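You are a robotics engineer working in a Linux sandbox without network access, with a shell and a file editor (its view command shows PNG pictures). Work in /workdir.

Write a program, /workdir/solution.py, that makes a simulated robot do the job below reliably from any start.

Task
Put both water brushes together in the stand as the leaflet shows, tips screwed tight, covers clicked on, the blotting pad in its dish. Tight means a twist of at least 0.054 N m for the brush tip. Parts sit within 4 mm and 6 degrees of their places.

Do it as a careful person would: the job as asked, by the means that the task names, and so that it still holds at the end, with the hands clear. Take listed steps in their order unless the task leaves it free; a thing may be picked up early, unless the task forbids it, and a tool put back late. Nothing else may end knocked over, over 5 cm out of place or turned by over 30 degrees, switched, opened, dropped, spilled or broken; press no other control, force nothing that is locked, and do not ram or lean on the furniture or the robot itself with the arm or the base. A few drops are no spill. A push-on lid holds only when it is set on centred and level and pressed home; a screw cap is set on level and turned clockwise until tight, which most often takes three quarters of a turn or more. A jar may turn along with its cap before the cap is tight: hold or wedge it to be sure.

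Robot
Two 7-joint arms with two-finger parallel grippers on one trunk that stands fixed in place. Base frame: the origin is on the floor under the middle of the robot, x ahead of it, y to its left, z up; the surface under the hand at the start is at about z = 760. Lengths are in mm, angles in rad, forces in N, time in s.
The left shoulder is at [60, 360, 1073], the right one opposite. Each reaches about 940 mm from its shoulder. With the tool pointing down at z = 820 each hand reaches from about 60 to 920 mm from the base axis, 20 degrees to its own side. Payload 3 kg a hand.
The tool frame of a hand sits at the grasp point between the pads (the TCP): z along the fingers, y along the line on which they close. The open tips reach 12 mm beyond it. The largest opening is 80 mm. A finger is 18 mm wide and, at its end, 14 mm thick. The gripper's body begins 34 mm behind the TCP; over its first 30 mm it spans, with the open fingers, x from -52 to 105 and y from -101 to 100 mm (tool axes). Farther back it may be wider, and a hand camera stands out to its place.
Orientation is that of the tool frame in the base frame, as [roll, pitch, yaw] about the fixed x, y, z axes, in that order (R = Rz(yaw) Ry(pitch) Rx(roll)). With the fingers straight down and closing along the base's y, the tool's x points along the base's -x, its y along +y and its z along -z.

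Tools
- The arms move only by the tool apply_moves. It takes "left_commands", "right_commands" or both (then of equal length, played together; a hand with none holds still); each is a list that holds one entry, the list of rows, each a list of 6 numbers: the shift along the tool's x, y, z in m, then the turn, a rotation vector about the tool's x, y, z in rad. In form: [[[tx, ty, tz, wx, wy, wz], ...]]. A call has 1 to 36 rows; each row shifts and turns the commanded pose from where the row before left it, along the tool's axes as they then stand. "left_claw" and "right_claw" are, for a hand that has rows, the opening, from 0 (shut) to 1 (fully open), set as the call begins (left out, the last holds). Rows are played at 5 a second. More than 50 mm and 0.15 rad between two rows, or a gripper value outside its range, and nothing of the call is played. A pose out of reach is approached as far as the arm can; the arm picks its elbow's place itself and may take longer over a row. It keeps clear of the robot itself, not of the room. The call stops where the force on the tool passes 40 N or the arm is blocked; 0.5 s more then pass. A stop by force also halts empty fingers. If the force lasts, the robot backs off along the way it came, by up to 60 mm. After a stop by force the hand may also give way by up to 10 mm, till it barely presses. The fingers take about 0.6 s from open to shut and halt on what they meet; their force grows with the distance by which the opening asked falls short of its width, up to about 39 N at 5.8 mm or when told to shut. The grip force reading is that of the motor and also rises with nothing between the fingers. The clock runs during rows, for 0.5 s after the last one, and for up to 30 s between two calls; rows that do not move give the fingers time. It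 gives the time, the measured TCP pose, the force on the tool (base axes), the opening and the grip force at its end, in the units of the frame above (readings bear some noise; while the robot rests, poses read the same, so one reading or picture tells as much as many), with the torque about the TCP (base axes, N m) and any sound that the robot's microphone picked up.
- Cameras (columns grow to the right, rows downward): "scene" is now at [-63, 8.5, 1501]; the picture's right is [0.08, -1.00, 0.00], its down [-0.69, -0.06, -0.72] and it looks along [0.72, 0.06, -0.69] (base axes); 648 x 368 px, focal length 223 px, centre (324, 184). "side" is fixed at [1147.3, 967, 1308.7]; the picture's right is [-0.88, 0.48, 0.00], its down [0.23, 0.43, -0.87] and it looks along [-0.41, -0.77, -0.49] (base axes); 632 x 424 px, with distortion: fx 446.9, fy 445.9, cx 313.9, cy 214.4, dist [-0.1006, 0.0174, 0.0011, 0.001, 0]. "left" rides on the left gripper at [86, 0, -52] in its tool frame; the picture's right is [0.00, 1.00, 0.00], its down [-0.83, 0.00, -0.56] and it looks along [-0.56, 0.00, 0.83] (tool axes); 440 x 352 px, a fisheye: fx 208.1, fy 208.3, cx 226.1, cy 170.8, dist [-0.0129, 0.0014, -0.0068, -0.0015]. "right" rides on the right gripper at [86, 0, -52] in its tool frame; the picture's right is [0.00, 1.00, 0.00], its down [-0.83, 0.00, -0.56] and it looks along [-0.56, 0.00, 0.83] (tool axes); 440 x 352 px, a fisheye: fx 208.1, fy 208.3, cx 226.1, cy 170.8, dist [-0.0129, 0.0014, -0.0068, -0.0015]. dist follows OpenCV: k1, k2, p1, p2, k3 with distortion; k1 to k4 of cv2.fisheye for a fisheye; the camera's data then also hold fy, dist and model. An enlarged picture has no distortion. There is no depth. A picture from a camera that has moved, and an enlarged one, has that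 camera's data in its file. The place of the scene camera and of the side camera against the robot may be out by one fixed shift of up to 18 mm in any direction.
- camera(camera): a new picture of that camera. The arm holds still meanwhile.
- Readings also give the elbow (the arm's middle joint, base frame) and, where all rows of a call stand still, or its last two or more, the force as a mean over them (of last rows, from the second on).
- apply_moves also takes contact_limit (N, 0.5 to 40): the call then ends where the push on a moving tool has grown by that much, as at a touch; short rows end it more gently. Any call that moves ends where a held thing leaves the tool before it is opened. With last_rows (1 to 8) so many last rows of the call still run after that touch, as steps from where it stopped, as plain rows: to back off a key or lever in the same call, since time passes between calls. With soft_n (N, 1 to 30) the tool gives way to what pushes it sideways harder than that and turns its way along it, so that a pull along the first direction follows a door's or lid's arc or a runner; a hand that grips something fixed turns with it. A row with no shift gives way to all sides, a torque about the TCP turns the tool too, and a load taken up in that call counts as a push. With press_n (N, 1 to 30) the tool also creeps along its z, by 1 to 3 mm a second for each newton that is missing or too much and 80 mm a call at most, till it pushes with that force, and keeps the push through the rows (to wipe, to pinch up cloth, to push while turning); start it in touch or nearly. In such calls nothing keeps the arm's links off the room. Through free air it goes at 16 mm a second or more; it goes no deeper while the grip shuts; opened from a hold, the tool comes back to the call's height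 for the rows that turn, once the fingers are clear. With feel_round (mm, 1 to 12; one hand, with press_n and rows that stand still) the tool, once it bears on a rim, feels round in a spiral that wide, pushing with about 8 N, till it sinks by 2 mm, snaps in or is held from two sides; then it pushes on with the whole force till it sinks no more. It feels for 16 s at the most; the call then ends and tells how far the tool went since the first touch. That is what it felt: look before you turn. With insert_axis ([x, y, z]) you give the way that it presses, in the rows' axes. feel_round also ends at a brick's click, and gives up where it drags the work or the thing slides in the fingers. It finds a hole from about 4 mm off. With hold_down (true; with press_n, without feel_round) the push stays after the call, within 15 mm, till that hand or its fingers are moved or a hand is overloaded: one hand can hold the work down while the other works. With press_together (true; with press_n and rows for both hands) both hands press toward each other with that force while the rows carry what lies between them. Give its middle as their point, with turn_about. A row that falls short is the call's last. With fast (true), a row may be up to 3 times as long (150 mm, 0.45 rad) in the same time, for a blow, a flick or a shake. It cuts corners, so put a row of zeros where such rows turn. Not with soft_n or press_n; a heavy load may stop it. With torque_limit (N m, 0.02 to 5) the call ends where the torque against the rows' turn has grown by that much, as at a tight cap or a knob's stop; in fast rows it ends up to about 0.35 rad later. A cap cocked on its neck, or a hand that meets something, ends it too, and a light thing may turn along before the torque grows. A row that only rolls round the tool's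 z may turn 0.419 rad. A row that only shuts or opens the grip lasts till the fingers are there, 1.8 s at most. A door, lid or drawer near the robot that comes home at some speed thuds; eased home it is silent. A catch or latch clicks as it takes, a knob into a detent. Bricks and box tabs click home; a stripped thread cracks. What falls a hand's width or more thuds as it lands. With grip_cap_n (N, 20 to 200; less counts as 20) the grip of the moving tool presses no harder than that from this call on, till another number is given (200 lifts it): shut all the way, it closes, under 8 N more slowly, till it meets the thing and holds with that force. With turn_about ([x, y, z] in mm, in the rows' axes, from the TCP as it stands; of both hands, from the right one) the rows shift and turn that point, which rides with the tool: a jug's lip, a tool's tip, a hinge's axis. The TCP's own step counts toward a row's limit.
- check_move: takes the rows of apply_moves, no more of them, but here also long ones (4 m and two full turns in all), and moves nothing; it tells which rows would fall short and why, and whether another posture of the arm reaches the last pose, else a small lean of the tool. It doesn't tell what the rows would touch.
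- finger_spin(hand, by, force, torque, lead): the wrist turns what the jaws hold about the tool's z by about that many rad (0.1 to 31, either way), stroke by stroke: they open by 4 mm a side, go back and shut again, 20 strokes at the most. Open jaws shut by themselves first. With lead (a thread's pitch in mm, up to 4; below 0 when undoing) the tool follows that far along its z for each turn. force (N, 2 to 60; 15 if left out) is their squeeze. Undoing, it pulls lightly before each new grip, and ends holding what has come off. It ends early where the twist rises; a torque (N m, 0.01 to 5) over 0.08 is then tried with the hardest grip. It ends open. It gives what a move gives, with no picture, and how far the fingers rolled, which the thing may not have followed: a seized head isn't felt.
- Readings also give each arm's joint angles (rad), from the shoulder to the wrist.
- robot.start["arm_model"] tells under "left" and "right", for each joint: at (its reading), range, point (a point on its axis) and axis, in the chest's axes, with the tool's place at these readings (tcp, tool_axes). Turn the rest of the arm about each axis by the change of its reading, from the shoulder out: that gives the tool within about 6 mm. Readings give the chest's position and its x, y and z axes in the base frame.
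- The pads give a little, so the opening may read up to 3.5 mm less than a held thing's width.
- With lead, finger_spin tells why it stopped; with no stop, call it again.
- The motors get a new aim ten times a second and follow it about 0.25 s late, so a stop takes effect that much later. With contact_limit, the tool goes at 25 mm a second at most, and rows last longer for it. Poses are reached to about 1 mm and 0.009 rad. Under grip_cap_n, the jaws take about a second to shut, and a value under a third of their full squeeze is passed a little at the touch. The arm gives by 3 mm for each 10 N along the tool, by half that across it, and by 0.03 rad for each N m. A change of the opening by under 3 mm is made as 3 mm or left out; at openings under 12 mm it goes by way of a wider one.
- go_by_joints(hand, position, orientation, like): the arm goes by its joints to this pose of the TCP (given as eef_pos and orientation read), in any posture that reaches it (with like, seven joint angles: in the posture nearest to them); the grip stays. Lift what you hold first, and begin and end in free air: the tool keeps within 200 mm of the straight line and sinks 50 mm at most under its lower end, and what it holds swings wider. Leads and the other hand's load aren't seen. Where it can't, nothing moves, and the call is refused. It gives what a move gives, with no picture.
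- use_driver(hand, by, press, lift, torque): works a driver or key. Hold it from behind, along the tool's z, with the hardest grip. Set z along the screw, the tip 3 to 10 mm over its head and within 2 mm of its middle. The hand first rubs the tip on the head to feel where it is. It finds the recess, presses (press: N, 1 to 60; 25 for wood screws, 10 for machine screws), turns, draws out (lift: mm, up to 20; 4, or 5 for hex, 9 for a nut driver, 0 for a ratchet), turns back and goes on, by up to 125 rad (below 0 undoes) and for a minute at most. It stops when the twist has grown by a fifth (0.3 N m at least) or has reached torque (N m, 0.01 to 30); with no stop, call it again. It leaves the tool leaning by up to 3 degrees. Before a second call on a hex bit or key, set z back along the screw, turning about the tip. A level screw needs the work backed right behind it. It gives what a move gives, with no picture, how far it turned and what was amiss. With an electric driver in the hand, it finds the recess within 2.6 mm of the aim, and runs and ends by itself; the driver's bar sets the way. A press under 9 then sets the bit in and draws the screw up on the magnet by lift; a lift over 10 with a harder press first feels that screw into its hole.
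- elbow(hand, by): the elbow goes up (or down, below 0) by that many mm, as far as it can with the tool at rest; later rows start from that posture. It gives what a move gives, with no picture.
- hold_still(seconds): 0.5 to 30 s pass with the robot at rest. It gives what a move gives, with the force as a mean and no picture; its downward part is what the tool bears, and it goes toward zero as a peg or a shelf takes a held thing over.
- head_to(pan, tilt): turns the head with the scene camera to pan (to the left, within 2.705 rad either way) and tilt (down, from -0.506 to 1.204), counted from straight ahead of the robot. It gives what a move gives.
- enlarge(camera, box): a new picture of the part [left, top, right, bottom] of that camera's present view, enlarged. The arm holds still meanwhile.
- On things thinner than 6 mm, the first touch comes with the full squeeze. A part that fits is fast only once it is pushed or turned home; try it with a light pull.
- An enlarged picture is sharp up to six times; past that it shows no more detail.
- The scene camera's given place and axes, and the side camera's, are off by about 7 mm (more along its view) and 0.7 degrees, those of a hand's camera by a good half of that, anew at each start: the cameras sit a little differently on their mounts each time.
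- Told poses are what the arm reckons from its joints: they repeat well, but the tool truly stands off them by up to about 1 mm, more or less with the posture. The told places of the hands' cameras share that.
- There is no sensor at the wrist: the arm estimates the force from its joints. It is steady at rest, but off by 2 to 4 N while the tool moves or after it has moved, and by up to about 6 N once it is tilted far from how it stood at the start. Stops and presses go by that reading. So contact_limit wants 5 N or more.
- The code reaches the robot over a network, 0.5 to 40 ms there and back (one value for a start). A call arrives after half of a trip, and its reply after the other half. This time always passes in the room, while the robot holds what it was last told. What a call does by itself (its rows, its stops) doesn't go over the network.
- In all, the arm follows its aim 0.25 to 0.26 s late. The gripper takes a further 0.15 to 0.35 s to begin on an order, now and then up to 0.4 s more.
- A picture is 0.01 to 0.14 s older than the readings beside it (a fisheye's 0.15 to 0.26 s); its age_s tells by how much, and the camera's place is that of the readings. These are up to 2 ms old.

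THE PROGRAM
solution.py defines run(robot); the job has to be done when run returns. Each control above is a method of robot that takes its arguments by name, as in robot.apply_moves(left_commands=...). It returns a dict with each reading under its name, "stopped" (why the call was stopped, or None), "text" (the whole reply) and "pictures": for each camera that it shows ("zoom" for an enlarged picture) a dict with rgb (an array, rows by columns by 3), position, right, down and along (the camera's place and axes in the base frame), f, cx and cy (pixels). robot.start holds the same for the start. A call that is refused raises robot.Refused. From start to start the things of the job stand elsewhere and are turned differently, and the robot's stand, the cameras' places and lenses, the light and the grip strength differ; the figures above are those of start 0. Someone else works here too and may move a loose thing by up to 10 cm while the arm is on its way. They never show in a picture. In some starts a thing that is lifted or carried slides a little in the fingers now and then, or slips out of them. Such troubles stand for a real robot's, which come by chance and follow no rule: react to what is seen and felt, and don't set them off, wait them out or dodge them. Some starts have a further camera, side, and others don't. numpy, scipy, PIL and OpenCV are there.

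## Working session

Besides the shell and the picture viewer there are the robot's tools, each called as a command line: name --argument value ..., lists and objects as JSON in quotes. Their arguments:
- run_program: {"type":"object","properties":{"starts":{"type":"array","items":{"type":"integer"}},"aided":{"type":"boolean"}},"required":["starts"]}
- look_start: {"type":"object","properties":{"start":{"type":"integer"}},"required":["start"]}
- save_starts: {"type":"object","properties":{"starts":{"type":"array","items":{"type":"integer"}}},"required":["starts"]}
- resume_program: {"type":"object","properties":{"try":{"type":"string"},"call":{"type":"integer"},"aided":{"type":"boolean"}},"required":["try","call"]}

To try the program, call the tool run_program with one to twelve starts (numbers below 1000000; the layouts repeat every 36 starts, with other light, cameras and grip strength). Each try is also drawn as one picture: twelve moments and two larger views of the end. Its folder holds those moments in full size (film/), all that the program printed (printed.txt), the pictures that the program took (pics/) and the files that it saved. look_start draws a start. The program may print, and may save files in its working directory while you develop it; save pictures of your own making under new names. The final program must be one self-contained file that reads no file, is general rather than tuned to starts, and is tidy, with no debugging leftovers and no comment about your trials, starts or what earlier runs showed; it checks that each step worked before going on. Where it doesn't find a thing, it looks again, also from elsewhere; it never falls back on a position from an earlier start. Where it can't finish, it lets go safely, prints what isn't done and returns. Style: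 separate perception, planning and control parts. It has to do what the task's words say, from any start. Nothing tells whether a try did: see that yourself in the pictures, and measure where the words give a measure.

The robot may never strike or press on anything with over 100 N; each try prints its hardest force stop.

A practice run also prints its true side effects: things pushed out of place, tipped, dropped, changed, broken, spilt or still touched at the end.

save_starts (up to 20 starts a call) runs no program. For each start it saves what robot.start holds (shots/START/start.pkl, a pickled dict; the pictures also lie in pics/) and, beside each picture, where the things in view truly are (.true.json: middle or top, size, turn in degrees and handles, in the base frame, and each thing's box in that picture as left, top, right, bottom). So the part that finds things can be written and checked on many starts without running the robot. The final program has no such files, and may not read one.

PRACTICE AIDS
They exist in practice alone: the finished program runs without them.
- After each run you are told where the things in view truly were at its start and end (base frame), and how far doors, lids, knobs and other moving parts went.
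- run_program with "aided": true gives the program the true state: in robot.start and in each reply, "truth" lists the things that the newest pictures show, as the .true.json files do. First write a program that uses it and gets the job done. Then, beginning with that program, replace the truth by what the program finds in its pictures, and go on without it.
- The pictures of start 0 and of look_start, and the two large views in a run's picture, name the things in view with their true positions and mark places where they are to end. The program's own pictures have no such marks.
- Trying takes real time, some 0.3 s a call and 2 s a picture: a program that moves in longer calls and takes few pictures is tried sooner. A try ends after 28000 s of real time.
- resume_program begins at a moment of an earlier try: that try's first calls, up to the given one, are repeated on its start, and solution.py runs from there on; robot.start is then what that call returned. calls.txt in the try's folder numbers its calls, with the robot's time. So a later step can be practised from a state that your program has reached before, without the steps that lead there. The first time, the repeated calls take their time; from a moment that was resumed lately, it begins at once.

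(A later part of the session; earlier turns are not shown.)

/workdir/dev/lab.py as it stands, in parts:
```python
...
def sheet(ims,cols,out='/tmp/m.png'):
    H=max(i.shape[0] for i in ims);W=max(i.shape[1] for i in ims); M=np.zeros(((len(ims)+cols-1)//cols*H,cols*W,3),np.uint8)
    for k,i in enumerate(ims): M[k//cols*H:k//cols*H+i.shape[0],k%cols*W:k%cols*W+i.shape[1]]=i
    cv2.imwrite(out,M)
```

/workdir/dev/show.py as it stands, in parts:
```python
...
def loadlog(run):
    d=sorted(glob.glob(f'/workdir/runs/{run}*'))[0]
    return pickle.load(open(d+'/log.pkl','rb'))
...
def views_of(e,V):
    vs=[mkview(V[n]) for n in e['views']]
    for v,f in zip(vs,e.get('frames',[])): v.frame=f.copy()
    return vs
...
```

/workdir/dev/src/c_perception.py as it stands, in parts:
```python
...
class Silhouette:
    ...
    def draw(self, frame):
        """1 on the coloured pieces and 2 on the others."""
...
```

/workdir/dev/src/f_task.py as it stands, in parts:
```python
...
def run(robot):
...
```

```bash
cd /workdir; cat dev/src/c_perception.py
```

```text
# ======================================================================================
# Perception
# ======================================================================================

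def camera_pose(picture):
    rotation = np.column_stack([picture['right'], picture['down'], picture['along']])
    return pose(picture['position'], Rotation.from_matrix(rotation).as_matrix())


class View:
    """An undistorted picture with the place of its camera."""

    def __init__(self, picture, correction=np.eye(4), balance=None, screens=()):
        self.rgb = picture['rgb'].astype(np.float32) * (1.0 if balance is None else balance)
        self.frame = camera_pose(picture) @ correction
        self.focal, self.centre = picture['f'], np.array([picture['cx'], picture['cy']]) - 0.5
        self.size = np.array(self.rgb.shape[1::-1])
        self.screens = list(screens)

    @property
    def eye(self):
        return self.frame[:3, 3]

    def project(self, points, frame=None):
        frame = self.frame if frame is None else frame
        local = (points - frame[:3, 3]) @ frame[:3, :3]
        return self.centre + self.focal * local[..., :2] / np.maximum(local[..., 2:], 1.0)

    def rays(self, pixels):
        local = np.concatenate([(pixels - self.centre) / self.focal, np.ones_like(pixels[..., :1])], axis=-1)
        return unit(local @ self.frame[:3, :3].T)

    def shows(self, points, boxes=()):
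        """Which points lie in the picture and behind neither the hand nor one of the boxes."""
        pixels = self.project(points)
        shown = ((pixels > 2) & (pixels < self.size - 3)).all(axis=-1)
        for box in [*self.screens, *boxes]:
            shown &= ~box.hides(self.eye, points)
        return shown

    def sample(self, image, points):
        """The values of an image of this view at points in space; zero outside it."""
        pixels = self.project(points).astype(np.float32)
        if pixels.ndim == 2:
            return cv2.remap(image, pixels[None], None, cv2.INTER_LINEAR)[0]
        return cv2.remap(image, pixels, None, cv2.INTER_LINEAR)


def plane_grid(frame, low, high, step):
    """Points on a frame's xy plane; rows run along x."""
    x, y = np.meshgrid(*(np.arange(a, b + step / 2, step) for a, b in zip(low, high)), indexing='ij')
    return transform(frame, np.stack([x, y, np.zeros_like(x)], axis=-1))


def stand_pattern(step):
    """The stand's top from above: white, with dark holes and a coloured label before each."""
    points = plane_grid(np.eye(4), (-32, -46), (32, 48), step)
    x, y = points[..., 0], points[..., 1]
    pattern = np.full(points.shape, 200, np.float32)
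    for colour, middle in HOLES.items():
        pattern[(np.abs(x) < HOLE_HALF[0]) & (np.abs(y - middle) < HOLE_HALF[1])] = 90
        label = (np.abs(x + 15.8) < 3) & (np.abs(y - middle) < 10)
        pattern[label] = (45, 95, 180) if colour == 'blue' else (205, 120, 45)
    return cv2.GaussianBlur(pattern, (0, 0), 1.2 / step)


def spot_stand(view, around, reach):
    """The best match for the stand's top within reach of a pose: its score and pose."""
    step = 2.0 if reach > 100 else 1.0
    pattern = stand_pattern(step)
    best = (-1.0, around)
    for angle in np.arange(-30, 31, 3) * DEG:
        frame = around @ pose(rotation=turn(Z * angle))
        grid = plane_grid(frame, (-reach - 32, -reach - 46), (reach + 32, reach + 48), step)
        scores = cv2.matchTemplate(view.sample(view.rgb, grid), pattern, cv2.TM_CCOEFF_NORMED)
        row, column = np.unravel_index(np.nan_to_num(scores).argmax(), scores.shape)
        if scores[row, column] > best[0]:
            best = (float(scores[row, column]), frame @ pose((row * step - reach, column * step - reach, 0)))
    return best


def find_edges(image, pixels, normals, reach, falling):
    """Looks along the normals for edges; gives their places and which were found.

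    With falling, the image is a single channel that has to fall along the normal.
    """
    spacing = 0.25
    offsets = np.arange(-reach - 1, reach + 1.01, spacing)
    lines = pixels[:, None] + normals[:, None] * offsets[None, :, None]
    channels = [map_coordinates(channel, [lines[..., 1], lines[..., 0]], order=3, mode='nearest', prefilter=False)
                for channel in cv2.split(image)]
    slopes = np.gradient(channels, spacing, axis=2)
    strength = -slopes[0] if falling else np.sqrt((slopes ** 2).mean(axis=0))
    peaks = np.zeros_like(strength)
    inner = strength[:, 1:-1]
    peaks[:, 1:-1] = inner * ((inner >= strength[:, :-2]) & (inner > strength[:, 2:]))
    best = (peaks * np.exp(-0.5 * (offsets / (0.8 * reach)) ** 2)).argmax(axis=1).clip(1, len(offsets) - 2)
    before, peak, after = (strength[np.arange(len(best)), best + k] for k in (-1, 0, 1))
    fraction = np.clip(0.5 * (before - after) / np.minimum(before - 2 * peak + after, -1e-6), -1, 1)
    found = peaks[np.arange(len(best)), best] > 2.5
    return pixels + normals * (offsets[best] + spacing * fraction)[:, None], found


@dataclass
class Fit:
    """A fitted pose, with the share of its outline that lies on edges and of its area that has the right colour."""
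    frame: np.ndarray
    support: float
    correction: np.ndarray = None
    cover: float = 0.0

    @property
    def credible(self):
        return min(self.cover, self.support) > 0.3 and self.cover + self.support > 1.0


def fit_edges(views, outline, guess, spread, reaches, pivot=np.zeros(3), mount_spread=np.zeros(6), falling=False):
    """Moves a thing, and maybe the camera on its mount, until its outline lies on edges in the views.

    outline(view, frame) gives points in the thing's frame and their normals in the picture.
    The spreads say how far each of the six freedoms may be off; zero fixes it.
    """
    spreads = np.concatenate([spread, mount_spread])
    free = spreads > 0

    def unpack(values):
        steps = np.zeros(12)
        steps[free] = values * spreads[free]
        return nudged(guess, steps[:6], pivot), nudged(np.eye(4), steps[6:])

    def misses(values, matches):
        frame, correction = unpack(values)
        return np.concatenate([((view.project(transform(frame, points), view.frame @ correction) - edges)
                                * normals).sum(axis=1) for view, points, normals, edges in matches])

    images = [view.rgb.min(axis=2) if falling else view.rgb for view in views]
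    values, support = np.zeros(free.sum()), 0.0
    for reach in reaches:
        frame, correction = unpack(values)
        matches, total = [], 0
        for view, image in zip(views, images):
            points, normals = outline(view, frame)
            if len(points):
                pixels = view.project(transform(frame, points), view.frame @ correction)
                edges, found = find_edges(image, pixels, normals, reach, falling)
                matches.append((view, points[found], normals[found], edges[found]))
                total += len(points)
        if sum(len(match[1]) for match in matches) < 12:
            return Fit(guess, 0.0, np.eye(4))
        scale = max(0.5, reach / 5)

        def residuals(trial):
            relative = misses(trial, matches) / scale
            return np.concatenate([0.5 * np.sign(relative) * np.sqrt(np.log1p(relative ** 2)), trial])

        values = least_squares(residuals, values, max_nfev=25).x
        support = (np.abs(misses(values, matches)) < 1.3).sum() / total
    frame, correction = unpack(values)
    return Fit(frame, support, correction)


def fit_stand(views, guess, boxes=(), spread=(3, 3, 1, 0, 0, 0.03), reaches=(8, 5, 3, 2), **options):
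    points, outward = stand_outline()

    def outline(view, frame):
        placed = transform(frame, points)
        pixels = view.project(placed)
        along = unit(view.project(transform(frame, points + np.cross(outward, Z))) - pixels)
        normals = along[:, ::-1] * (1, -1)
        normals *= np.sign(((view.project(transform(frame, points + outward)) - pixels) * normals).sum(axis=1))[:, None]
        shown = view.shows(placed + Z * 0.5, [*boxes, stand_boxes(frame)[0]])
        return points[shown], normals[shown]

    return fit_edges(views, outline, guess, np.array(spread, float), reaches, falling=True, **options)


def calibrate(views, guess):
    """Finds the stand, and how a hand's camera truly sits, from views of it from several sides."""
    spotted = [spot_stand(view, guess, 40) for view in views]
    views = [view for view, (score, _) in zip(views, spotted) if score > 0.6]
    frames = [frame for score, frame in spotted if score > 0.6]
    if len(views) < 3:
        return Fit(guess, 0.0)
    inside = plane_grid(np.eye(4), (-20, -35), (20, 35), 10).reshape(-1, 3)
    heading = np.median([heading_of(frame[:3, 0]) for frame in frames])
    guess = pose(np.mean([frame[:3, 3] for frame in frames], axis=0), turn(Z * heading))
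    mount_spread = np.array([5, 5, 5, 0.01, 0.01, 0.01])

    def misses(values):
        frame, correction = nudged(guess, [*values[:2], 0, 0, 0, 0]), nudged(np.eye(4), values[2:] * mount_spread)
        return np.concatenate([*((view.project(transform(frame, inside), view.frame @ correction)
                                  - view.project(transform(seen, inside))).ravel() / 20
                                 for view, seen in zip(views, frames)), values[2:]])

    values = least_squares(misses, np.zeros(8)).x
    rough = nudged(np.eye(4), values[2:] * mount_spread)
    for view in views:
        view.frame = view.frame @ rough
    fit = fit_stand(views, nudged(guess, [*values[:2], 0, 0, 0, 0]), spread=(5, 5, 0.15, 0, 0, 0.05),
                    reaches=(10, 7, 5, 3, 2), mount_spread=mount_spread)
    for view in views:
        view.frame = view.frame @ fit.correction
    return Fit(fit.frame, fit.support, rough @ fit.correction)


def white_balance(views, stand):
    """The gains that make the stand's top grey."""
    patch = plane_grid(stand, (12, -42), (30, 45), 3).reshape(-1, 3)
    whites = [np.median(view.sample(view.rgb, patch[view.shows(patch)]), axis=0)
              for view in views if view.shows(patch).any()]
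    white = np.median([colour / colour.mean() for colour in whites], axis=0)
    return (1 / white).astype(np.float32)


def colour_evidence(view, colour):
    """From 1 where a pixel surely has the colour to -1 where it surely has not."""
    smooth = cv2.GaussianBlur(view.rgb, (0, 0), 0.8)
    red, green, blue = cv2.split(np.log(smooth + 4))
    reddish, yellowish = red - green, green - blue
    tests = {'orange': [(reddish - 0.25 * yellowish - 0.165) / 0.03, (yellowish - 0.35 * reddish) / 0.05],
             'blue': [(-reddish - 0.2) / 0.06, (-yellowish - 0.17) / 0.05],
             'magenta': [(reddish - 0.4) / 0.1, (0.05 - yellowish) / 0.06]}[colour]
    return np.clip(np.minimum.reduce([*tests, (smooth.max(axis=2) - 18) / 8]), -1, 1)


def paper_evidence(view):
    """1 on white paper, -1 on wood, 0 elsewhere."""
    hue, saturation, value = cv2.split(cv2.cvtColor(cv2.GaussianBlur(view.rgb, (0, 0), 1), cv2.COLOR_RGB2HSV))
    paper = (saturation < 0.14) & (value > 0.5 * np.percentile(value, 90))
    wood = (saturation > 0.24) & (hue > 15) & (hue < 55)
    return paper.astype(np.float32) - wood


def fill_hull(canvas, pixels, value=1):
    hull = cv2.convexHull(np.round(pixels * 16).astype(np.int32))
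    cv2.fillConvexPoly(canvas, hull, value, cv2.LINE_8, 4)


def nearest_last(shape, eye):
    """The pieces of a shape in the order in which they cover each other, for an eye in its frame."""
    def depth(piece):
        heights = piece[0][:, 2]
        return abs(np.clip(eye[2], heights.min(), heights.max()) - eye[2])

    return sorted(shape.pieces, key=depth, reverse=True)


def lying(shape, middle, heading):
    """The pose of a part that lies on a level surface, its middle over a point of that surface."""
    if shape is PAD:
        return pose(middle, turn(Z * heading))
    droop, height = {'barrel': (0, 6.5), 'tip': (10 * DEG, 5.7), 'cover': (0, 7.5)}[shape.name]
    rotation = axes(level(heading) * math.cos(droop) - Z * math.sin(droop), Z)
    return pose(middle + Z * height, rotation) @ pose(-shape.middle)


def evidence_without(view, colour, others, ceiling):
    """Colour evidence that is at most the ceiling where other parts of that colour are."""
    evidence = colour_evidence(view, colour)
    taken = np.zeros(evidence.shape, np.uint8)
    for other in others:
        if other.colour == colour and (transform(inverse(view.frame), other.extent(0))[:, 2] > 5).all():
            for vertices, _ in other.shape.pieces:
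                grown = vertices + 1.2 * unit(vertices - vertices.mean(axis=0))
                fill_hull(taken, view.project(transform(other.frame, grown)))
    evidence[taken > 0] = np.minimum(evidence[taken > 0], ceiling)
    return evidence


def spotting_template(shape, heading, ray, reach):
    """Weights that reward colour on a lying part and punish it beside the part, in steps of 1 mm."""
    frame = lying(shape, np.zeros(3), heading)
    inside = np.zeros((2 * reach + 1, 2 * reach + 1), np.uint8)
    for vertices, material in nearest_last(shape, transform(inverse(frame), -ray)):
        points = transform(frame, vertices)
        shadow = points[:, :2] - points[:, 2:] * ray[:2] / ray[2]
        fill_hull(inside, shadow[:, ::-1] + reach, int(material == 'colour'))
    inside = cv2.erode(inside, np.ones((2, 2), np.uint8))
    ring = cv2.dilate(inside, np.ones((9, 9), np.uint8)) - cv2.dilate(inside, np.ones((3, 3), np.uint8))
    return (inside / inside.sum() - 0.8 * ring / ring.sum()).astype(np.float32) / 1.8


def spot_part(view, part, surface, low, high, others, boxes):
    """Places on a surface where the part may lie, best first, each with a score of up to 1."""
    shape = part.shape
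    grid = plane_grid(surface, low, high, 1.0)
    evidence = view.sample(evidence_without(view, part.colour, others, -0.5) + 1, grid) - 1
    coloured = evidence > -0.5
    evidence[coloured] = np.where(view.shows(grid[coloured] + Z, boxes), evidence[coloured], -0.5)
    count, _, blobs, _ = cv2.connectedComponentsWithStats(
        cv2.morphologyEx((evidence > 0).astype(np.uint8), cv2.MORPH_CLOSE, np.ones((5, 5), np.uint8)))
    reach = int(0.5 * shape.length) + 36
    evidence = cv2.copyMakeBorder(evidence, *[reach + 20] * 4, cv2.BORDER_CONSTANT, value=-1)
    found = []
    for left, top, width, height, area in blobs[1:count]:
        if not 120 < area < 7000:
            continue
        window = evidence[top:top + height + 2 * reach + 40, left:left + width + 2 * reach + 40]
        ray = (grid[top + height // 2, left + width // 2] - view.eye) @ surface[:3, :3]
        trials = []
        for heading in np.arange(0, 90 if shape is PAD else 360, 7.5) * DEG:
            scores = cv2.matchTemplate(window, spotting_template(shape, heading, ray, reach), cv2.TM_CCORR)
            row, column = np.unravel_index(scores.argmax(), scores.shape)
            middle = np.array([low[0] + top + row - 20, low[1] + left + column - 20, 0.0])
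            trials.append((float(scores[row, column]), surface @ lying(shape, middle, heading)))
        found.append(max(trials, key=lambda entry: entry[0]))
    return sorted(found, key=lambda entry: -entry[0])


def spot_parts(view, parts, surface, low, high, known, boxes):
    """Where several parts lie, as far as the view shows them; the clearest are settled first."""
    found, known = {}, list(known)
    for colour in {part.colour: None for part in parts}:
        wanted = [part for part in parts if part.colour == colour]
        while wanted:
            best = [(*spot, part) for part in wanted
                    for spot in spot_part(view, part, surface, low, high, known, boxes)[:1]]
            score, frame, part = max(best, key=lambda entry: entry[0] + entry[2].shape.length / 600, default=(0, 0, 0))
            if score < 0.5:
                break
            found[part] = frame
            known.append(Part(part.shape, colour, frame))
            wanted.remove(part)
    return found


def search(score, spread, rounds=7, tries=120):
    """The step within about the spread that scores best, by ever narrower random trials."""
    random = np.random.default_rng(0)
    best, width = np.zeros(len(spread)), np.array(spread, float)
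    middle = best
    for _ in range(rounds):
        steps = np.vstack([best, middle + width * random.standard_normal((tries, len(spread)))])
        order = np.argsort([-score(step) for step in steps])
        elite = steps[order[:tries // 8]]
        best, middle, width = elite[0], elite[:tries // 16].mean(axis=0), 0.75 * elite.std(axis=0) + 0.3 * width
    return best


class Silhouette:
    """Scores poses of a shape by how well its coloured pieces cover the evidence of a view."""

    def __init__(self, view, shape, evidence, guess, slack, boxes=()):
        self.view = view
        vertices = shape.vertices()
        pixels = view.project(transform(guess, corners(vertices.min(axis=0) - slack, vertices.max(axis=0) + slack)))
        self.low = np.clip(pixels.min(axis=0), 0, view.size - 8).astype(int)
        high = np.clip(pixels.max(axis=0), self.low + 8, view.size).astype(int)
        crop = evidence[self.low[1]:high[1], self.low[0]:high[0]]
        self.scale = min(1.0, 150 / max(crop.shape))
        self.evidence = cv2.resize(crop, None, fx=self.scale, fy=self.scale, interpolation=cv2.INTER_AREA)
        rows, columns = np.indices(self.evidence.shape)
        rays = view.rays((np.stack([columns, rows], axis=-1) + 0.5) / self.scale - 0.5 + self.low)
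        nearest = np.linalg.norm(transform(guess, vertices) - view.eye, axis=1).min()
        self.evidence[~view.shows(view.eye + rays * nearest, boxes)] = 0
        self.coloured = np.maximum(self.evidence, 0)
        self.pieces = nearest_last(shape, transform(inverse(guess), view.eye))
        self.area = max(1, np.count_nonzero(self.draw(guess) == 1))

    def draw(self, frame):
        """1 on the coloured pieces and 2 on the others."""
        canvas = np.zeros(self.evidence.shape, np.uint8)
        eye = inverse(frame) @ self.view.frame
        for vertices, material in self.pieces:
            pixels = (self.view.project(vertices, eye) + 0.5 - self.low) * self.scale - 0.5
            fill_hull(canvas, pixels, 1 if material == 'colour' else 2)
        return canvas

    def score(self, frame):
        canvas = self.draw(frame)
        return (self.evidence[canvas == 1].sum() - self.coloured[canvas == 2].sum()) / self.area

    def cover(self, frame):
        """The share of the coloured pieces, as far as they are in sight, that shows the colour."""
        inside = self.evidence[self.draw(frame) == 1]
        return np.count_nonzero(inside > 0) / max(np.count_nonzero(inside), 0.25 * self.area)


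def shape_outline(shape, boxes):
    """An outline function for fit_edges: where a shape's pieces stand out from what is behind them."""
    def outline(view, frame):
        pieces = nearest_last(shape, transform(inverse(frame), view.eye))
        pixels = [view.project(transform(frame, vertices)) for vertices, _ in pieces]
        loops = [cv2.convexHull(points.astype(np.float32), returnPoints=False)[:, 0] for points in pixels]
        all_points, all_normals = [], []
        for k, ((vertices, material), loop) in enumerate(zip(pieces, loops)):
            following = np.roll(loop, -1)
            sides = pixels[k][following] - pixels[k][loop]
            lengths = np.linalg.norm(sides, axis=1) + 1e-9
            ends = np.cumsum(lengths)
            marks = np.arange(2, ends[-1], max(4, ends[-1] / 150))
            side = np.searchsorted(ends, marks)
            share = (1 - (ends[side] - marks) / lengths[side])[:, None]
            points = (1 - share) * vertices[loop[side]] + share * vertices[following[side]]
            normals = sides[side][:, ::-1] * (1, -1) / lengths[side, None]
            beside = view.project(transform(frame, points)) + 1.5 * normals
            keep = view.shows(transform(frame, points), boxes)
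            for j, (_, other_material) in enumerate(pieces):
                if j > k or (j < k and other_material == material):
                    hull = pixels[j][loops[j]].astype(np.float32)
                    keep &= np.array([cv2.pointPolygonTest(hull, tuple(p), False) < 0 for p in beside.tolist()], bool)
            all_points.append(points[keep])
            all_normals.append(normals[keep])
        return np.vstack(all_points), np.vstack(all_normals)

    return outline


class Contour:
    """Scores poses of a shape by how well its outline runs along edges in a view."""

    def __init__(self, view, shape, frame, boxes, blur):
        self.view = view
        self.points, normals = shape_outline(shape, boxes)(view, frame)
        self.sectors = np.round(np.arctan2(normals[:, 1], normals[:, 0]) / math.pi * 8).astype(int) % 8
        smooth = cv2.GaussianBlur(np.sqrt(np.maximum(view.rgb, 0)), (0, 0), 1.0)
        across, down = (cv2.Sobel(smooth, -1, k, 1 - k, scale=1 / 8) for k in (1, 0))
        self.nearness = []
        for angle in np.arange(8) * math.pi / 8:
            along = np.linalg.norm(across * math.cos(angle) + down * math.sin(angle), axis=2)
            aside = np.linalg.norm(down * math.cos(angle) - across * math.sin(angle), axis=2)
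            strength = np.clip((along - 1.5 * aside - 0.1) / 0.5, 0, 1)
            self.nearness.append(cv2.GaussianBlur(strength, (0, 0), blur) * max(1, blur / 1.5))
        self.nearness = np.minimum(self.nearness, 1)

    def score(self, frame):
        if not len(self.points):
            return 0.0
        columns, rows = np.clip(np.round(self.view.project(transform(frame, self.points))), 0, self.view.size - 1).astype(int).T
        return self.nearness[self.sectors, rows, columns].mean()


def fit_part(views, part, guess, spread, others=(), boxes=(), pivot=None):
    """The pose of a part near a guess, first roughly by its colour and outline and then exactly by its edges."""
    shape, spread = part.shape, np.array(spread, float)
    pivot = shape.middle if pivot is None else pivot
    slack = 2.5 * spread[:3].max() + 4
    scale = np.mean([view.focal / np.linalg.norm(view.eye - transform(guess, pivot)) for view in views])
    silhouettes = [Silhouette(view, shape, evidence_without(view, part.colour, others, 0), guess, slack, boxes)
                   for view in views]
    contours = [Contour(view, shape, guess, boxes, max(1.5, 0.45 * scale)) for view in views]

    def score(step):
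        frame = nudged(guess, step, pivot)
        unlikely = ((step / np.maximum(spread, 1e-9)) ** 2).sum()
        matches = [silhouette.score(frame) + 1.5 * contour.score(frame)
                   for silhouette, contour in zip(silhouettes, contours)]
        return np.mean(matches) - 0.003 * unlikely

    rough = nudged(guess, search(score, spread), pivot)
    reaches = [max(2.0, mm * scale) for mm in (1.2, 0.8, 0.5, 0.3)]
    fit = fit_edges(views, shape_outline(shape, boxes), rough, spread, reaches, pivot)
    fit.cover = np.mean([silhouette.cover(fit.frame) for silhouette in silhouettes])
    return fit


def bore_darkness(views, frame):
    """How much darker the middle of a round part's foot is than its rim, in the views that face it."""
    darkness = []
    for view in views:
        if -frame[:3, 2] @ unit(view.eye - frame[:3, 3]) > 0.2:
            brightness = view.rgb.max(axis=2)
            bore, rim = (np.median(view.sample(brightness, transform(frame, section(radius, radius, 0))))
                         for radius in (3.0, 6.5))
            darkness.append(1 - bore / max(rim, 1))
    return max(darkness, default=0.0)


def crossing(eyes, points):
    """The point nearest to the rays from some eyes through some points; near the points if that is vague."""
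    normal, target = 0.002 * np.eye(3), 0.002 * np.mean(points, axis=0)
    for eye, point in zip(eyes, points):
        across = np.eye(3) - np.outer(unit(point - eye), unit(point - eye))
        normal, target = normal + across, target + across @ eye
    return np.linalg.solve(normal, target)


def measure_lying(views, part, others, boxes):
    """The pose of a loose part from close views, or None if it is not in them."""
    shape = part.shape
    surface = pose(part.hub - Z * transform(lying(shape, np.zeros(3), 0), shape.hub)[2])
    spots = [(view, *spot) for view in views
             for spot in spot_part(view, part, surface, (-75, -75), (75, 75), others, boxes)[:1] if spot[0] > 0.4]
    if not spots:
        return None
    hub = crossing([view.eye for view, _, _ in spots], [transform(frame, shape.hub) for _, _, frame in spots])
    heading = heading_of(max(spots, key=lambda spot: spot[1])[2][:3, 0 if shape is PAD else 2])
    spread = (2.5, 2.5, 2.5, 0.12, 0.12, 0 if shape.round else 0.08)
    trials = []
    for flip in (0,) if shape is PAD else (0, math.pi):
        guess = lying(shape, np.zeros(3), heading + flip)
        fit = fit_part(views, part, shifted(guess, hub - transform(guess, shape.hub)), spread, others, boxes, shape.hub)
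        trials.append((fit.support + fit.cover + (bore_darkness(views, fit.frame) if shape is COVER else 0), fit))
    fit = max(trials, key=lambda trial: trial[0])[1]
    return fit.frame if fit.credible and fit.cover + fit.support > 1.2 else None


def fit_leaflet(view, board):
    """The near right corner of the leaflet, which stands to the left of the board."""
    slant = LEAFLET_HEIGHT / math.cos(LEAFLET_LEAN)
    sheet = corners((0, 0, 0), (0, LEAFLET_WIDTH, slant)) @ turn(Y * LEAFLET_LEAN).T
    foot = corners((0, 0, 0), (LEAFLET_DEPTH, LEAFLET_WIDTH, 0))
    shape = Shape('leaflet', [(sheet, 'colour'), (foot, 'colour')], [], LEAFLET_HEIGHT)
    guess = board @ pose((-135, 260, -STAND_TO_TABLE))
    silhouette = Silhouette(view, shape, paper_evidence(view), guess, 80)
    step = search(lambda trial: silhouette.score(nudged(guess, trial)), (25, 30, 0, 0, 0, 0.07), rounds=9)
    return nudged(guess, step)
```

```bash
cd /workdir; tr(){ awk -F'[][ ]' -v a=$2 -v b=$3 '$2>=a && $2<=b' runs/032_start$1/trace.txt | grep -v -e ' stand ' -e 'spot missing \[\]' | cut -c1-215; }; echo 31; tr 31 890 960; echo ..; tr 31 1100 1170 | grep -v measure_seat;  echo ..; tr 31 1234 1330 | grep -v measure_seat; echo 34; tr 34 925 985| grep -v measure_seat; echo ..; tr 34 1046 1180 | grep -v measure_seat; echo 5; tr 5 835 900
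```

```text
31
[890 1395s]  fit misplaced blue cover [730.88  26.8  900.06] hd -83 tilt 1.9 sup 0.94 cov 0.78 d [ 0.45 -0.03 -0.38] [1.88 0.25 0.  ]  true [-0.88  1.2   0.94] yaw 134.0 tilt 0
[890 1395s] misplaced left [] 
[918 1428s]  fit measure_lying orange cover [ 618.18 -142.47  772.66] hd -180 tilt 90.7 sup 0.95 cov 0.98 d [-2.71  0.94  0.2 ] [ 0.24 -0.67 -0.  ] bore -0.06 true [-0.18  0.47  0.34] yaw 92.0 tilt 91
[918 1428s]  fit measure_lying orange cover [ 619.41 -142.46  772.61] hd 0 tilt 89.4 sup 0.93 cov 0.98 d [-2.76 -0.95  1.03] [0.24 0.64 0.  ] bore 0.11 true [-1.41  0.46  0.39] yaw 92.0 tilt 91
[918 1428s] choose_grasp orange cover right bite 6.5 off [ 5.5 -0.  26. ] toolz [-1.  0. -0.] open 25 cost 0.9 q [ 0.37  0.53  0.    2.03 -0.01  0.57 -2.77] 
[923 1434s]  fit take orange cover [ 619.7  -142.37  772.76] hd -0 tilt 89.0 sup 0.90 cov 0.98 d [ 0.14 -0.09  0.29] [-0.24  0.4  -0.  ]  true [-1.7   0.37  0.24] yaw 92.0 tilt 91
[931 1447s] take orange cover right w 14.0 F 35.7 
[941 1460s] post_watcher left [ 695.8   76.8 1071.4] q [-0.06  0.3   0.44  1.85  0.69  0.67 -1.55] 
[944 1462s]  fit measure_seat orange brush [729.76 -22.37 844.94] hd 0 tilt 0.4 sup 0.91 cov 0.01 d [ 0.43  0.75 -0.  ] [-0.01  0.4  -1.29]  
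[946 1463s]  fit measure_seat orange brush [730.35 -23.4  844.94] hd -159 tilt 0.1 sup 0.97 cov 0.94 d [ 0.72 -0.31 -0.  ] [ 0.05 -0.14 -0.73]  
[951 1468s]  fit look_in_hand orange cover [730.25 -23.6  962.68] hd 6 tilt 1.0 sup 0.75 cov 0.94 d [ 0.12 -0.02 -0.2 ] [ 0.11 -1.01 -0.  ]  true [-0.25  0.6  -1.68] yaw 165.0 tilt 179
[956 1474s] lower False left [-0.18 -0.27 41.85] F [ 0.4 -2.3  2.2] q [ 0.49  0.62  0.11  1.89 -2.49  1.1  -0.42] 
[960 1478s]  fit measure_seat orange brush [730.11 -22.66 844.94] hd 19 tilt 0.2 sup 0.92 cov 0.00 d [ 0.65  0.5  -0.  ] [-0.06  0.17 -1.38]  
..
[1106 1654s]  fit measure_lying orange cover [642.83 -55.98 772.51] hd 180 tilt 89.9 sup 0.99 cov 0.98 d [-2.26  0.43 -0.05] [-0.11  0.07  0.  ] bore -0.25 true [-0.83 -0.02  0.49] yaw 89.0 tilt 90
[1106 1654s]  fit measure_lying orange cover [643.96 -55.99 772.44] hd -0 tilt 90.1 sup 0.91 cov 0.99 d [-2.32 -0.41  1.18] [-0.09 -0.14  0.  ] bore -0.05 true [-1.96 -0.01  0.56] yaw 89.0 tilt 90
[1106 1654s] choose_grasp orange cover left bite 6.5 off [ 5.5 -0.  26. ] toolz [-1.  0.  0.] open 25 cost 0.9 q [ 0.58  0.83  0.05  1.46 -0.04  0.85 -2.5 ] 
[1121 1675s]  fit take orange cover [644.53 -55.65 773.36] hd -0 tilt 89.4 sup 0.87 cov 0.98 d [ 0.92 -0.34  0.57] [-0.17  0.77 -0.  ]  true [-2.53 -0.35 -0.36] yaw 89.0 tilt 90
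[1129 1688s] take orange cover left w 14.0 F 36.4 
[1140 1702s] post_watcher right [ 725.9 -130.3 1065.1] q [-0.08  0.43  0.32  1.63  0.69  1.02 -1.14] 
[1150 1710s]  fit look_in_hand orange cover [729.78 -23.26 959.81] hd -178 tilt 2.0 sup 0.68 cov 0.95 d [ 0.13 -0.17 -2.48] [-0.07  1.77 -0.  ]  true [-0.78 -0.74  0.19] yaw 165.0 tilt 180
[1155 1714s]  fit look_in_hand orange cover [728.83 -23.3  962.81] hd -16 tilt 1.8 sup 0.64 cov 0.94 d [0.54 0.18 0.18] [-0.32 -1.75  0.  ]  true [ 0.17 -0.7   0.19] yaw 165.0 tilt 178
[1160 1720s] lower False left [ 0.81 -0.55 40.9 ] F [ 2.  -1.  -0.3] q [ 0.56  0.68  0.09  1.77 -2.4   1.05 -0.48] 
..
[1234 1800s] lay_down  
[1234 1800s] Setback: the orange cover would not go into its seat.
[1260 1831s]  fit measure_lying orange cover [642.8    4.52 772.94] hd 180 tilt 90.3 sup 0.97 cov 0.98 d [-2.32  0.42 -0.07] [-0.13 -0.28 -0.  ] bore 0.03 true [0.2  0.48 0.06] yaw -91.0 tilt 90
[1260 1831s]  fit measure_lying orange cover [643.97   4.54 772.95] hd -0 tilt 89.4 sup 0.98 cov 0.98 d [-2.31 -0.43  1.24] [-0.19  0.63 -0.  ] bore 0.30 true [-0.97  0.46  0.05] yaw -91.0 tilt 90
[1260 1831s] choose_grasp orange cover none 
[1260 1831s] choose_grasp orange cover left bite 5.0 off [ 7. -0. 24.] toolz [-1.  0.  0.] open 25 cost 0.4 q [ 0.54  0.72  0.01  1.67 -0.02  0.74  0.56] 
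[1275 1849s]  fit take orange cover [648.15   1.82 772.73] hd 1 tilt 89.8 sup 0.41 cov 0.00 d [-0.27  2.7   4.19] [ 0.94 -0.45 -0.  ]  true [ 14.85 -45.82   1.27] yaw 178.0 tilt 90
[1275 1849s] Setback: the orange cover is no longer where it was.
[1300 1877s]  fit measure_lying orange cover [663.61 -44.33 773.75] hd -92 tilt 90.1 sup 0.90 cov 0.97 d [-0.67 -0.58  0.14] [-1.93 -0.1   0.01] bore 0.07 true [-0.61  0.33  0.25] yaw 178.0 tilt 90
[1300 1877s]  fit measure_lying orange cover [663.67 -42.55 773.77] hd 88 tilt 89.5 sup 0.90 cov 0.97 d [-0.66  0.64  1.63] [-1.83  0.5  -0.01] bore -0.03 true [-0.67 -1.45  0.23] yaw 178.0 tilt 90
[1300 1877s] choose_grasp orange cover right bite 4.4 off [ 7.34 -0.   37.83] toolz [-0.97  0.   -0.24] open 25 cost 2.2 q [ 0.35  0.67  0.09  1.79  0.29  0.59 -1.35] 
[1309 1888s]  fit take orange cover [663.57 -44.81 773.64] hd -92 tilt 89.7 sup 0.98 cov 0.96 d [-0.11  0.02  0.48] [ 0.01  0.35 -0.  ]  true [-0.57  0.81  0.36] yaw 178.0 tilt 90
[1315 1898s] take orange cover right w 14.2 F 36.0 
[1326 1912s] post_watcher left [ 725.3   85.7 1067.5] q [ 0.08  0.45  0.21  1.6   0.74  1.   -1.1 ] 
34
[948 1430s]  fit measure_lying orange cover [640.51 -10.05 773.18] hd -180 tilt 90.2 sup 0.90 cov 0.98 d [-1.98  0.81 -0.21] [ 0.31 -0.21 -0.  ] bore -0.41 true [ 0.49  0.05 -0.18] yaw -90.0 tilt 90
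[948 1430s]  fit measure_lying orange cover [641.27 -10.04 773.13] hd 0 tilt 90.1 sup 0.88 cov 0.98 d [-2.03 -0.82  0.97] [ 0.31 -0.07 -0.  ] bore -0.07 true [-0.27  0.04 -0.13] yaw -90.0 tilt 90
[948 1430s] choose_grasp orange cover right bite 5.0 off [ 7.  0. 26.] toolz [-1. -0. -0.] open 25 cost 1.4 q [ 0.51  0.72  0.04  1.67 -0.04  0.75 -2.59] 
[954 1438s]  fit take orange cover [642.32  -9.75 774.01] hd 0 tilt 89.7 sup 0.83 cov 0.98 d [ 0.88 -0.29  1.05] [ 0.17  0.33 -0.  ]  true [-1.32 -0.25 -1.01] yaw -90.0 tilt 90
[959 1447s] take orange cover right w 14.1 F 44.3 
[969 1460s] post_watcher left [ 694.1  124.7 1065.1] q [ 0.    0.26  0.28  1.9   0.78  0.74 -1.67] 
[979 1467s]  fit look_in_hand orange cover [731.57  29.12 963.54] hd 26 tilt 0.6 sup 0.68 cov 0.95 d [-0.7   0.27 -0.17] [ 0.24 -0.72 -0.  ]  true [-0.57 -0.12 -1.54] yaw -169.0 tilt 180
[982 1472s] lower False left [ 0.86  0.27 41.67] F [-0.8 -1.1  3.6] q [ 0.55  0.7   0.12  1.76 -2.4   1.09 -0.5 ] 
..
[1046 1545s] lay_down  
[1046 1545s] Setback: the orange cover would not go into its seat.
[1071 1574s]  fit measure_lying orange cover [641.95  -4.59 773.59] hd 180 tilt 89.9 sup 0.87 cov 0.98 d [-2.66  0.79 -0.14] [-0.11  0.11  0.  ] bore -0.12 true [1.05 0.59 0.41] yaw 90.0 tilt 90
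[1071 1574s]  fit measure_lying orange cover [642.93  -4.59 773.66] hd -0 tilt 90.0 sup 0.99 cov 0.98 d [-2.59 -0.8   1.12] [-0.11 -0.04  0.  ] bore 0.29 true [0.07 0.59 0.34] yaw 90.0 tilt 90
[1071 1574s] choose_grasp orange cover right bite 6.5 off [ 5.5 -0.  26. ] toolz [-1.  0. -0.] open 25 cost 0.9 q [ 0.51  0.73  0.04  1.65 -0.04  0.76 -2.57] 
[1077 1582s]  fit take orange cover [643.45  -4.75 774.66] hd -0 tilt 90.3 sup 0.98 cov 0.98 d [1.01 0.15 0.52] [-0.05 -0.28 -0.  ]  true [-0.45  0.75 -0.66] yaw 90.0 tilt 90
[1082 1591s] take orange cover right w 13.7 F 44.1 
[1092 1604s] post_watcher left [ 694.   124.  1065.2] q [-0.03  0.26  0.32  1.9   0.77  0.72 -1.67] 
[1102 1611s]  fit look_in_hand orange cover [731.74  28.69 963.05] hd 3 tilt 1.2 sup 0.80 cov 0.93 d [-0.83 -0.06  0.19] [ 0.07 -1.06  0.  ]  true [ 0.26  0.31 -0.05] yaw 171.0 tilt 0
[1108 1624s] lower True left [1.37 0.46 1.82] F [-1.4 -0.2  6.1] q [ 0.56  0.79  0.11  1.72 -2.44  1.14 -0.46] 
[1109 1627s] press 16 False [728.   28.7 903.5] F [-2.9 -0.7 15.8] 
[1110 1629s] press 24 False [728.1  30.  903.1] F [-2.7 -0.8 22.2] 
[1111 1629s] REFUSED refused: 31 is not a number from 1 to 30 0 0 
[1111 1629s] Setback: apply_moves was refused: 31 is not a number from 1 to 30.
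[1128 1658s] lay_down  
[1152 1686s]  fit measure_lying orange cover [641.83 -11.34 774.01] hd -178 tilt 90.0 sup 0.98 cov 0.99 d [-2.14  0.48  0.46] [ 1.94 -0.03  0.01] bore -0.18 true [ 0.17  0.34 -0.01] yaw -88.0 tilt 90
[1152 1686s]  fit measure_lying orange cover [642.98 -11.31 773.94] hd 2 tilt 89.9 sup 0.94 cov 0.99 d [-2.21 -0.51  0.7 ] [ 1.96  0.13 -0.01] bore -0.04 true [-0.98  0.31  0.06] yaw -88.0 tilt 90
[1152 1686s] choose_grasp orange cover right bite 6.5 off [ 5.5  0.  26. ] toolz [-1. -0.  0.] open 25 cost 0.9 q [ 0.5   0.72  0.04  1.67 -0.04  0.75 -2.61] 
[1158 1693s]  fit take orange cover [644.23 -11.08 774.39] hd 2 tilt 89.5 sup 0.89 cov 0.98 d [ 0.45 -0.19  1.26] [-0.16  0.41 -0.  ]  true [-2.23  0.08 -0.39] yaw -88.0 tilt 90
[1163 1702s] take orange cover right w 14.1 F 44.3 
[1173 1715s] post_watcher left [ 693.9  124.2 1066.4] q [-0.01  0.25  0.29  1.9   0.78  0.73 -1.67] 
5
[840 1296s] take orange cover right w 14.1 F 41.4 
[850 1310s] post_watcher left [ 775.7   34.5 1065.5] q [-0.1   0.78  0.62  1.2   0.27  1.05 -1.36] 
[853 1312s]  fit measure_seat orange brush [777.7  -69.74 844.98] hd 47 tilt 0.2 sup 0.93 cov 0.02 d [-2.53  0.   -0.  ] [-0.12  0.11 -3.63]  
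[855 1314s]  fit measure_seat orange brush [779.35 -69.75 844.98] hd -50 tilt 0.4 sup 0.96 cov 0.00 d [-0.79 -0.26  0.  ] [0.33 0.26 2.09]  
[857 1315s] Setback: the seat of the orange cover cannot be made out.
[865 1329s] post_watcher left [ 776.5   35.  1065.5] q [-0.11  0.79  0.65  1.2   0.25  1.04 -1.35] 
[868 1332s]  fit measure_seat orange brush [777.78 -69.99 844.98] hd 84 tilt 0.4 sup 0.95 cov 0.00 d [-2.48 -0.11  0.  ] [-0.38  0.04 -2.32]  
[870 1333s]  fit measure_seat orange brush [779.66 -70.31 844.98] hd 28 tilt 0.1 sup 0.95 cov 0.00 d [-0.6  -0.63 -0.  ] [-0.04  0.07  2.  ]  
[872 1334s] Setback: the seat of the orange cover cannot be made out.
[887 1360s] lay_down  
```

```bash
cd /workdir; cat dev/util.py | head -40; cat dev/show.py
```

```text
import json,glob,cv2,numpy as np
def load(f):
    d=json.load(open(f[:-4]+'.json')); d={k:(np.array(v,float) if isinstance(v,list) else v) for k,v in d.items()}
    d['rgb']=cv2.imread(f)[:,:,::-1].copy(); return d
exec(open('/workdir/dev/lab.py').read())
def loadlog(run):
    d=sorted(glob.glob(f'/workdir/runs/{run}*'))[0]
    return pickle.load(open(d+'/log.pkl','rb'))
def mkview(v):
    o=View.__new__(View); o.rgb=v['rgb'].astype(np.float32); o.frame=v['frame'].copy(); o.focal=v['focal']; o.centre=v['centre']; o.size=np.array(o.rgb.shape[1::-1]); o.screens=[Box(f,h) for f,h in v['screens']]; o.n=v['n']; return o
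def shape_of(e):
    for s in [PAD,BARREL,COVER,TIPS.get(e['colour'],PAD)]+([standing_shape(e['colour'],0),standing_shape(e['colour'],1)] if e['colour'] in HOLES else []):
        if s.name==e['kind'] and (s.name!='barrel' or abs(s.pieces[0][0][0,2]-e['pieces'][0][0][0,2])<1): return s
def views_of(e,V):
    vs=[mkview(V[n]) for n in e['views']]
    for v,f in zip(vs,e.get('frames',[])): v.frame=f.copy()
    return vs
def others_of(e):
    out=[]
    for k,c,f in e['others']:
        s={'pad':PAD,'barrel':BARREL,'cover':COVER,'tip':TIPS.get(c),'label':labels(np.eye(4))[0].shape}[k]; out.append(Part(s,c,f))
    return out
if __name__=='__main__':
    L,V=loadlog(sys.argv[1]); lo,hi=int(sys.argv[2]),int(sys.argv[3]); who=sys.argv[4] if len(sys.argv)>4 else ''
    ims=[]
    for e in L:
        if e['what']=='fit' and e['views'] and lo<=max(e['views'])<=hi and who in e['who']:
            for v in views_of(e,V): ims.append(draw(v,[(shape_of(e),e['frame'])],1,[Box(f,h) for f,h in e['boxes']],f"{v.n} {e['who']} {e['support']:.2f} {e['cover']:.2f}"))
    print(len(ims),[i.shape for i in ims[:3]]); sheet(ims[:12],min(4,len(ims)))
```

```bash
cd /workdir; cat > /tmp/k.py <<'E'
__name__='m'; exec(open('/workdir/dev/show.py').read())
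ims=[]
def add(run,n,who,raw=True):
    L,V=loadlog(run)
    for e in L:
        if e['what']=='fit' and e['views'] and max(e['views'])==n and who in e['who']:
            for v in views_of(e,V):
                im=draw(v,[],1,(),f"{run[-2:]} {v.n} {e['who']}"); s=300/max(im.shape[:2]); ims.append(cv2.resize(im,None,fx=s,fy=s,interpolation=cv2.INTER_AREA))
            break
add('032_start1',1291,'lying'); add('032_start31',918,'lying'); add('032_start34',948,'lying'); add('032_start34',1071,'lying')
add('032_start5',853,'seat');add('032_start5',855,'seat'); add('032_start31',944,'seat'); add('032_start31',946,'seat')
add('032_start31',951,'hand'); add('032_start34',1102,'hand')
sheet(ims,4)
E
python3 /tmp/k.py
```

```text
(no output)
```

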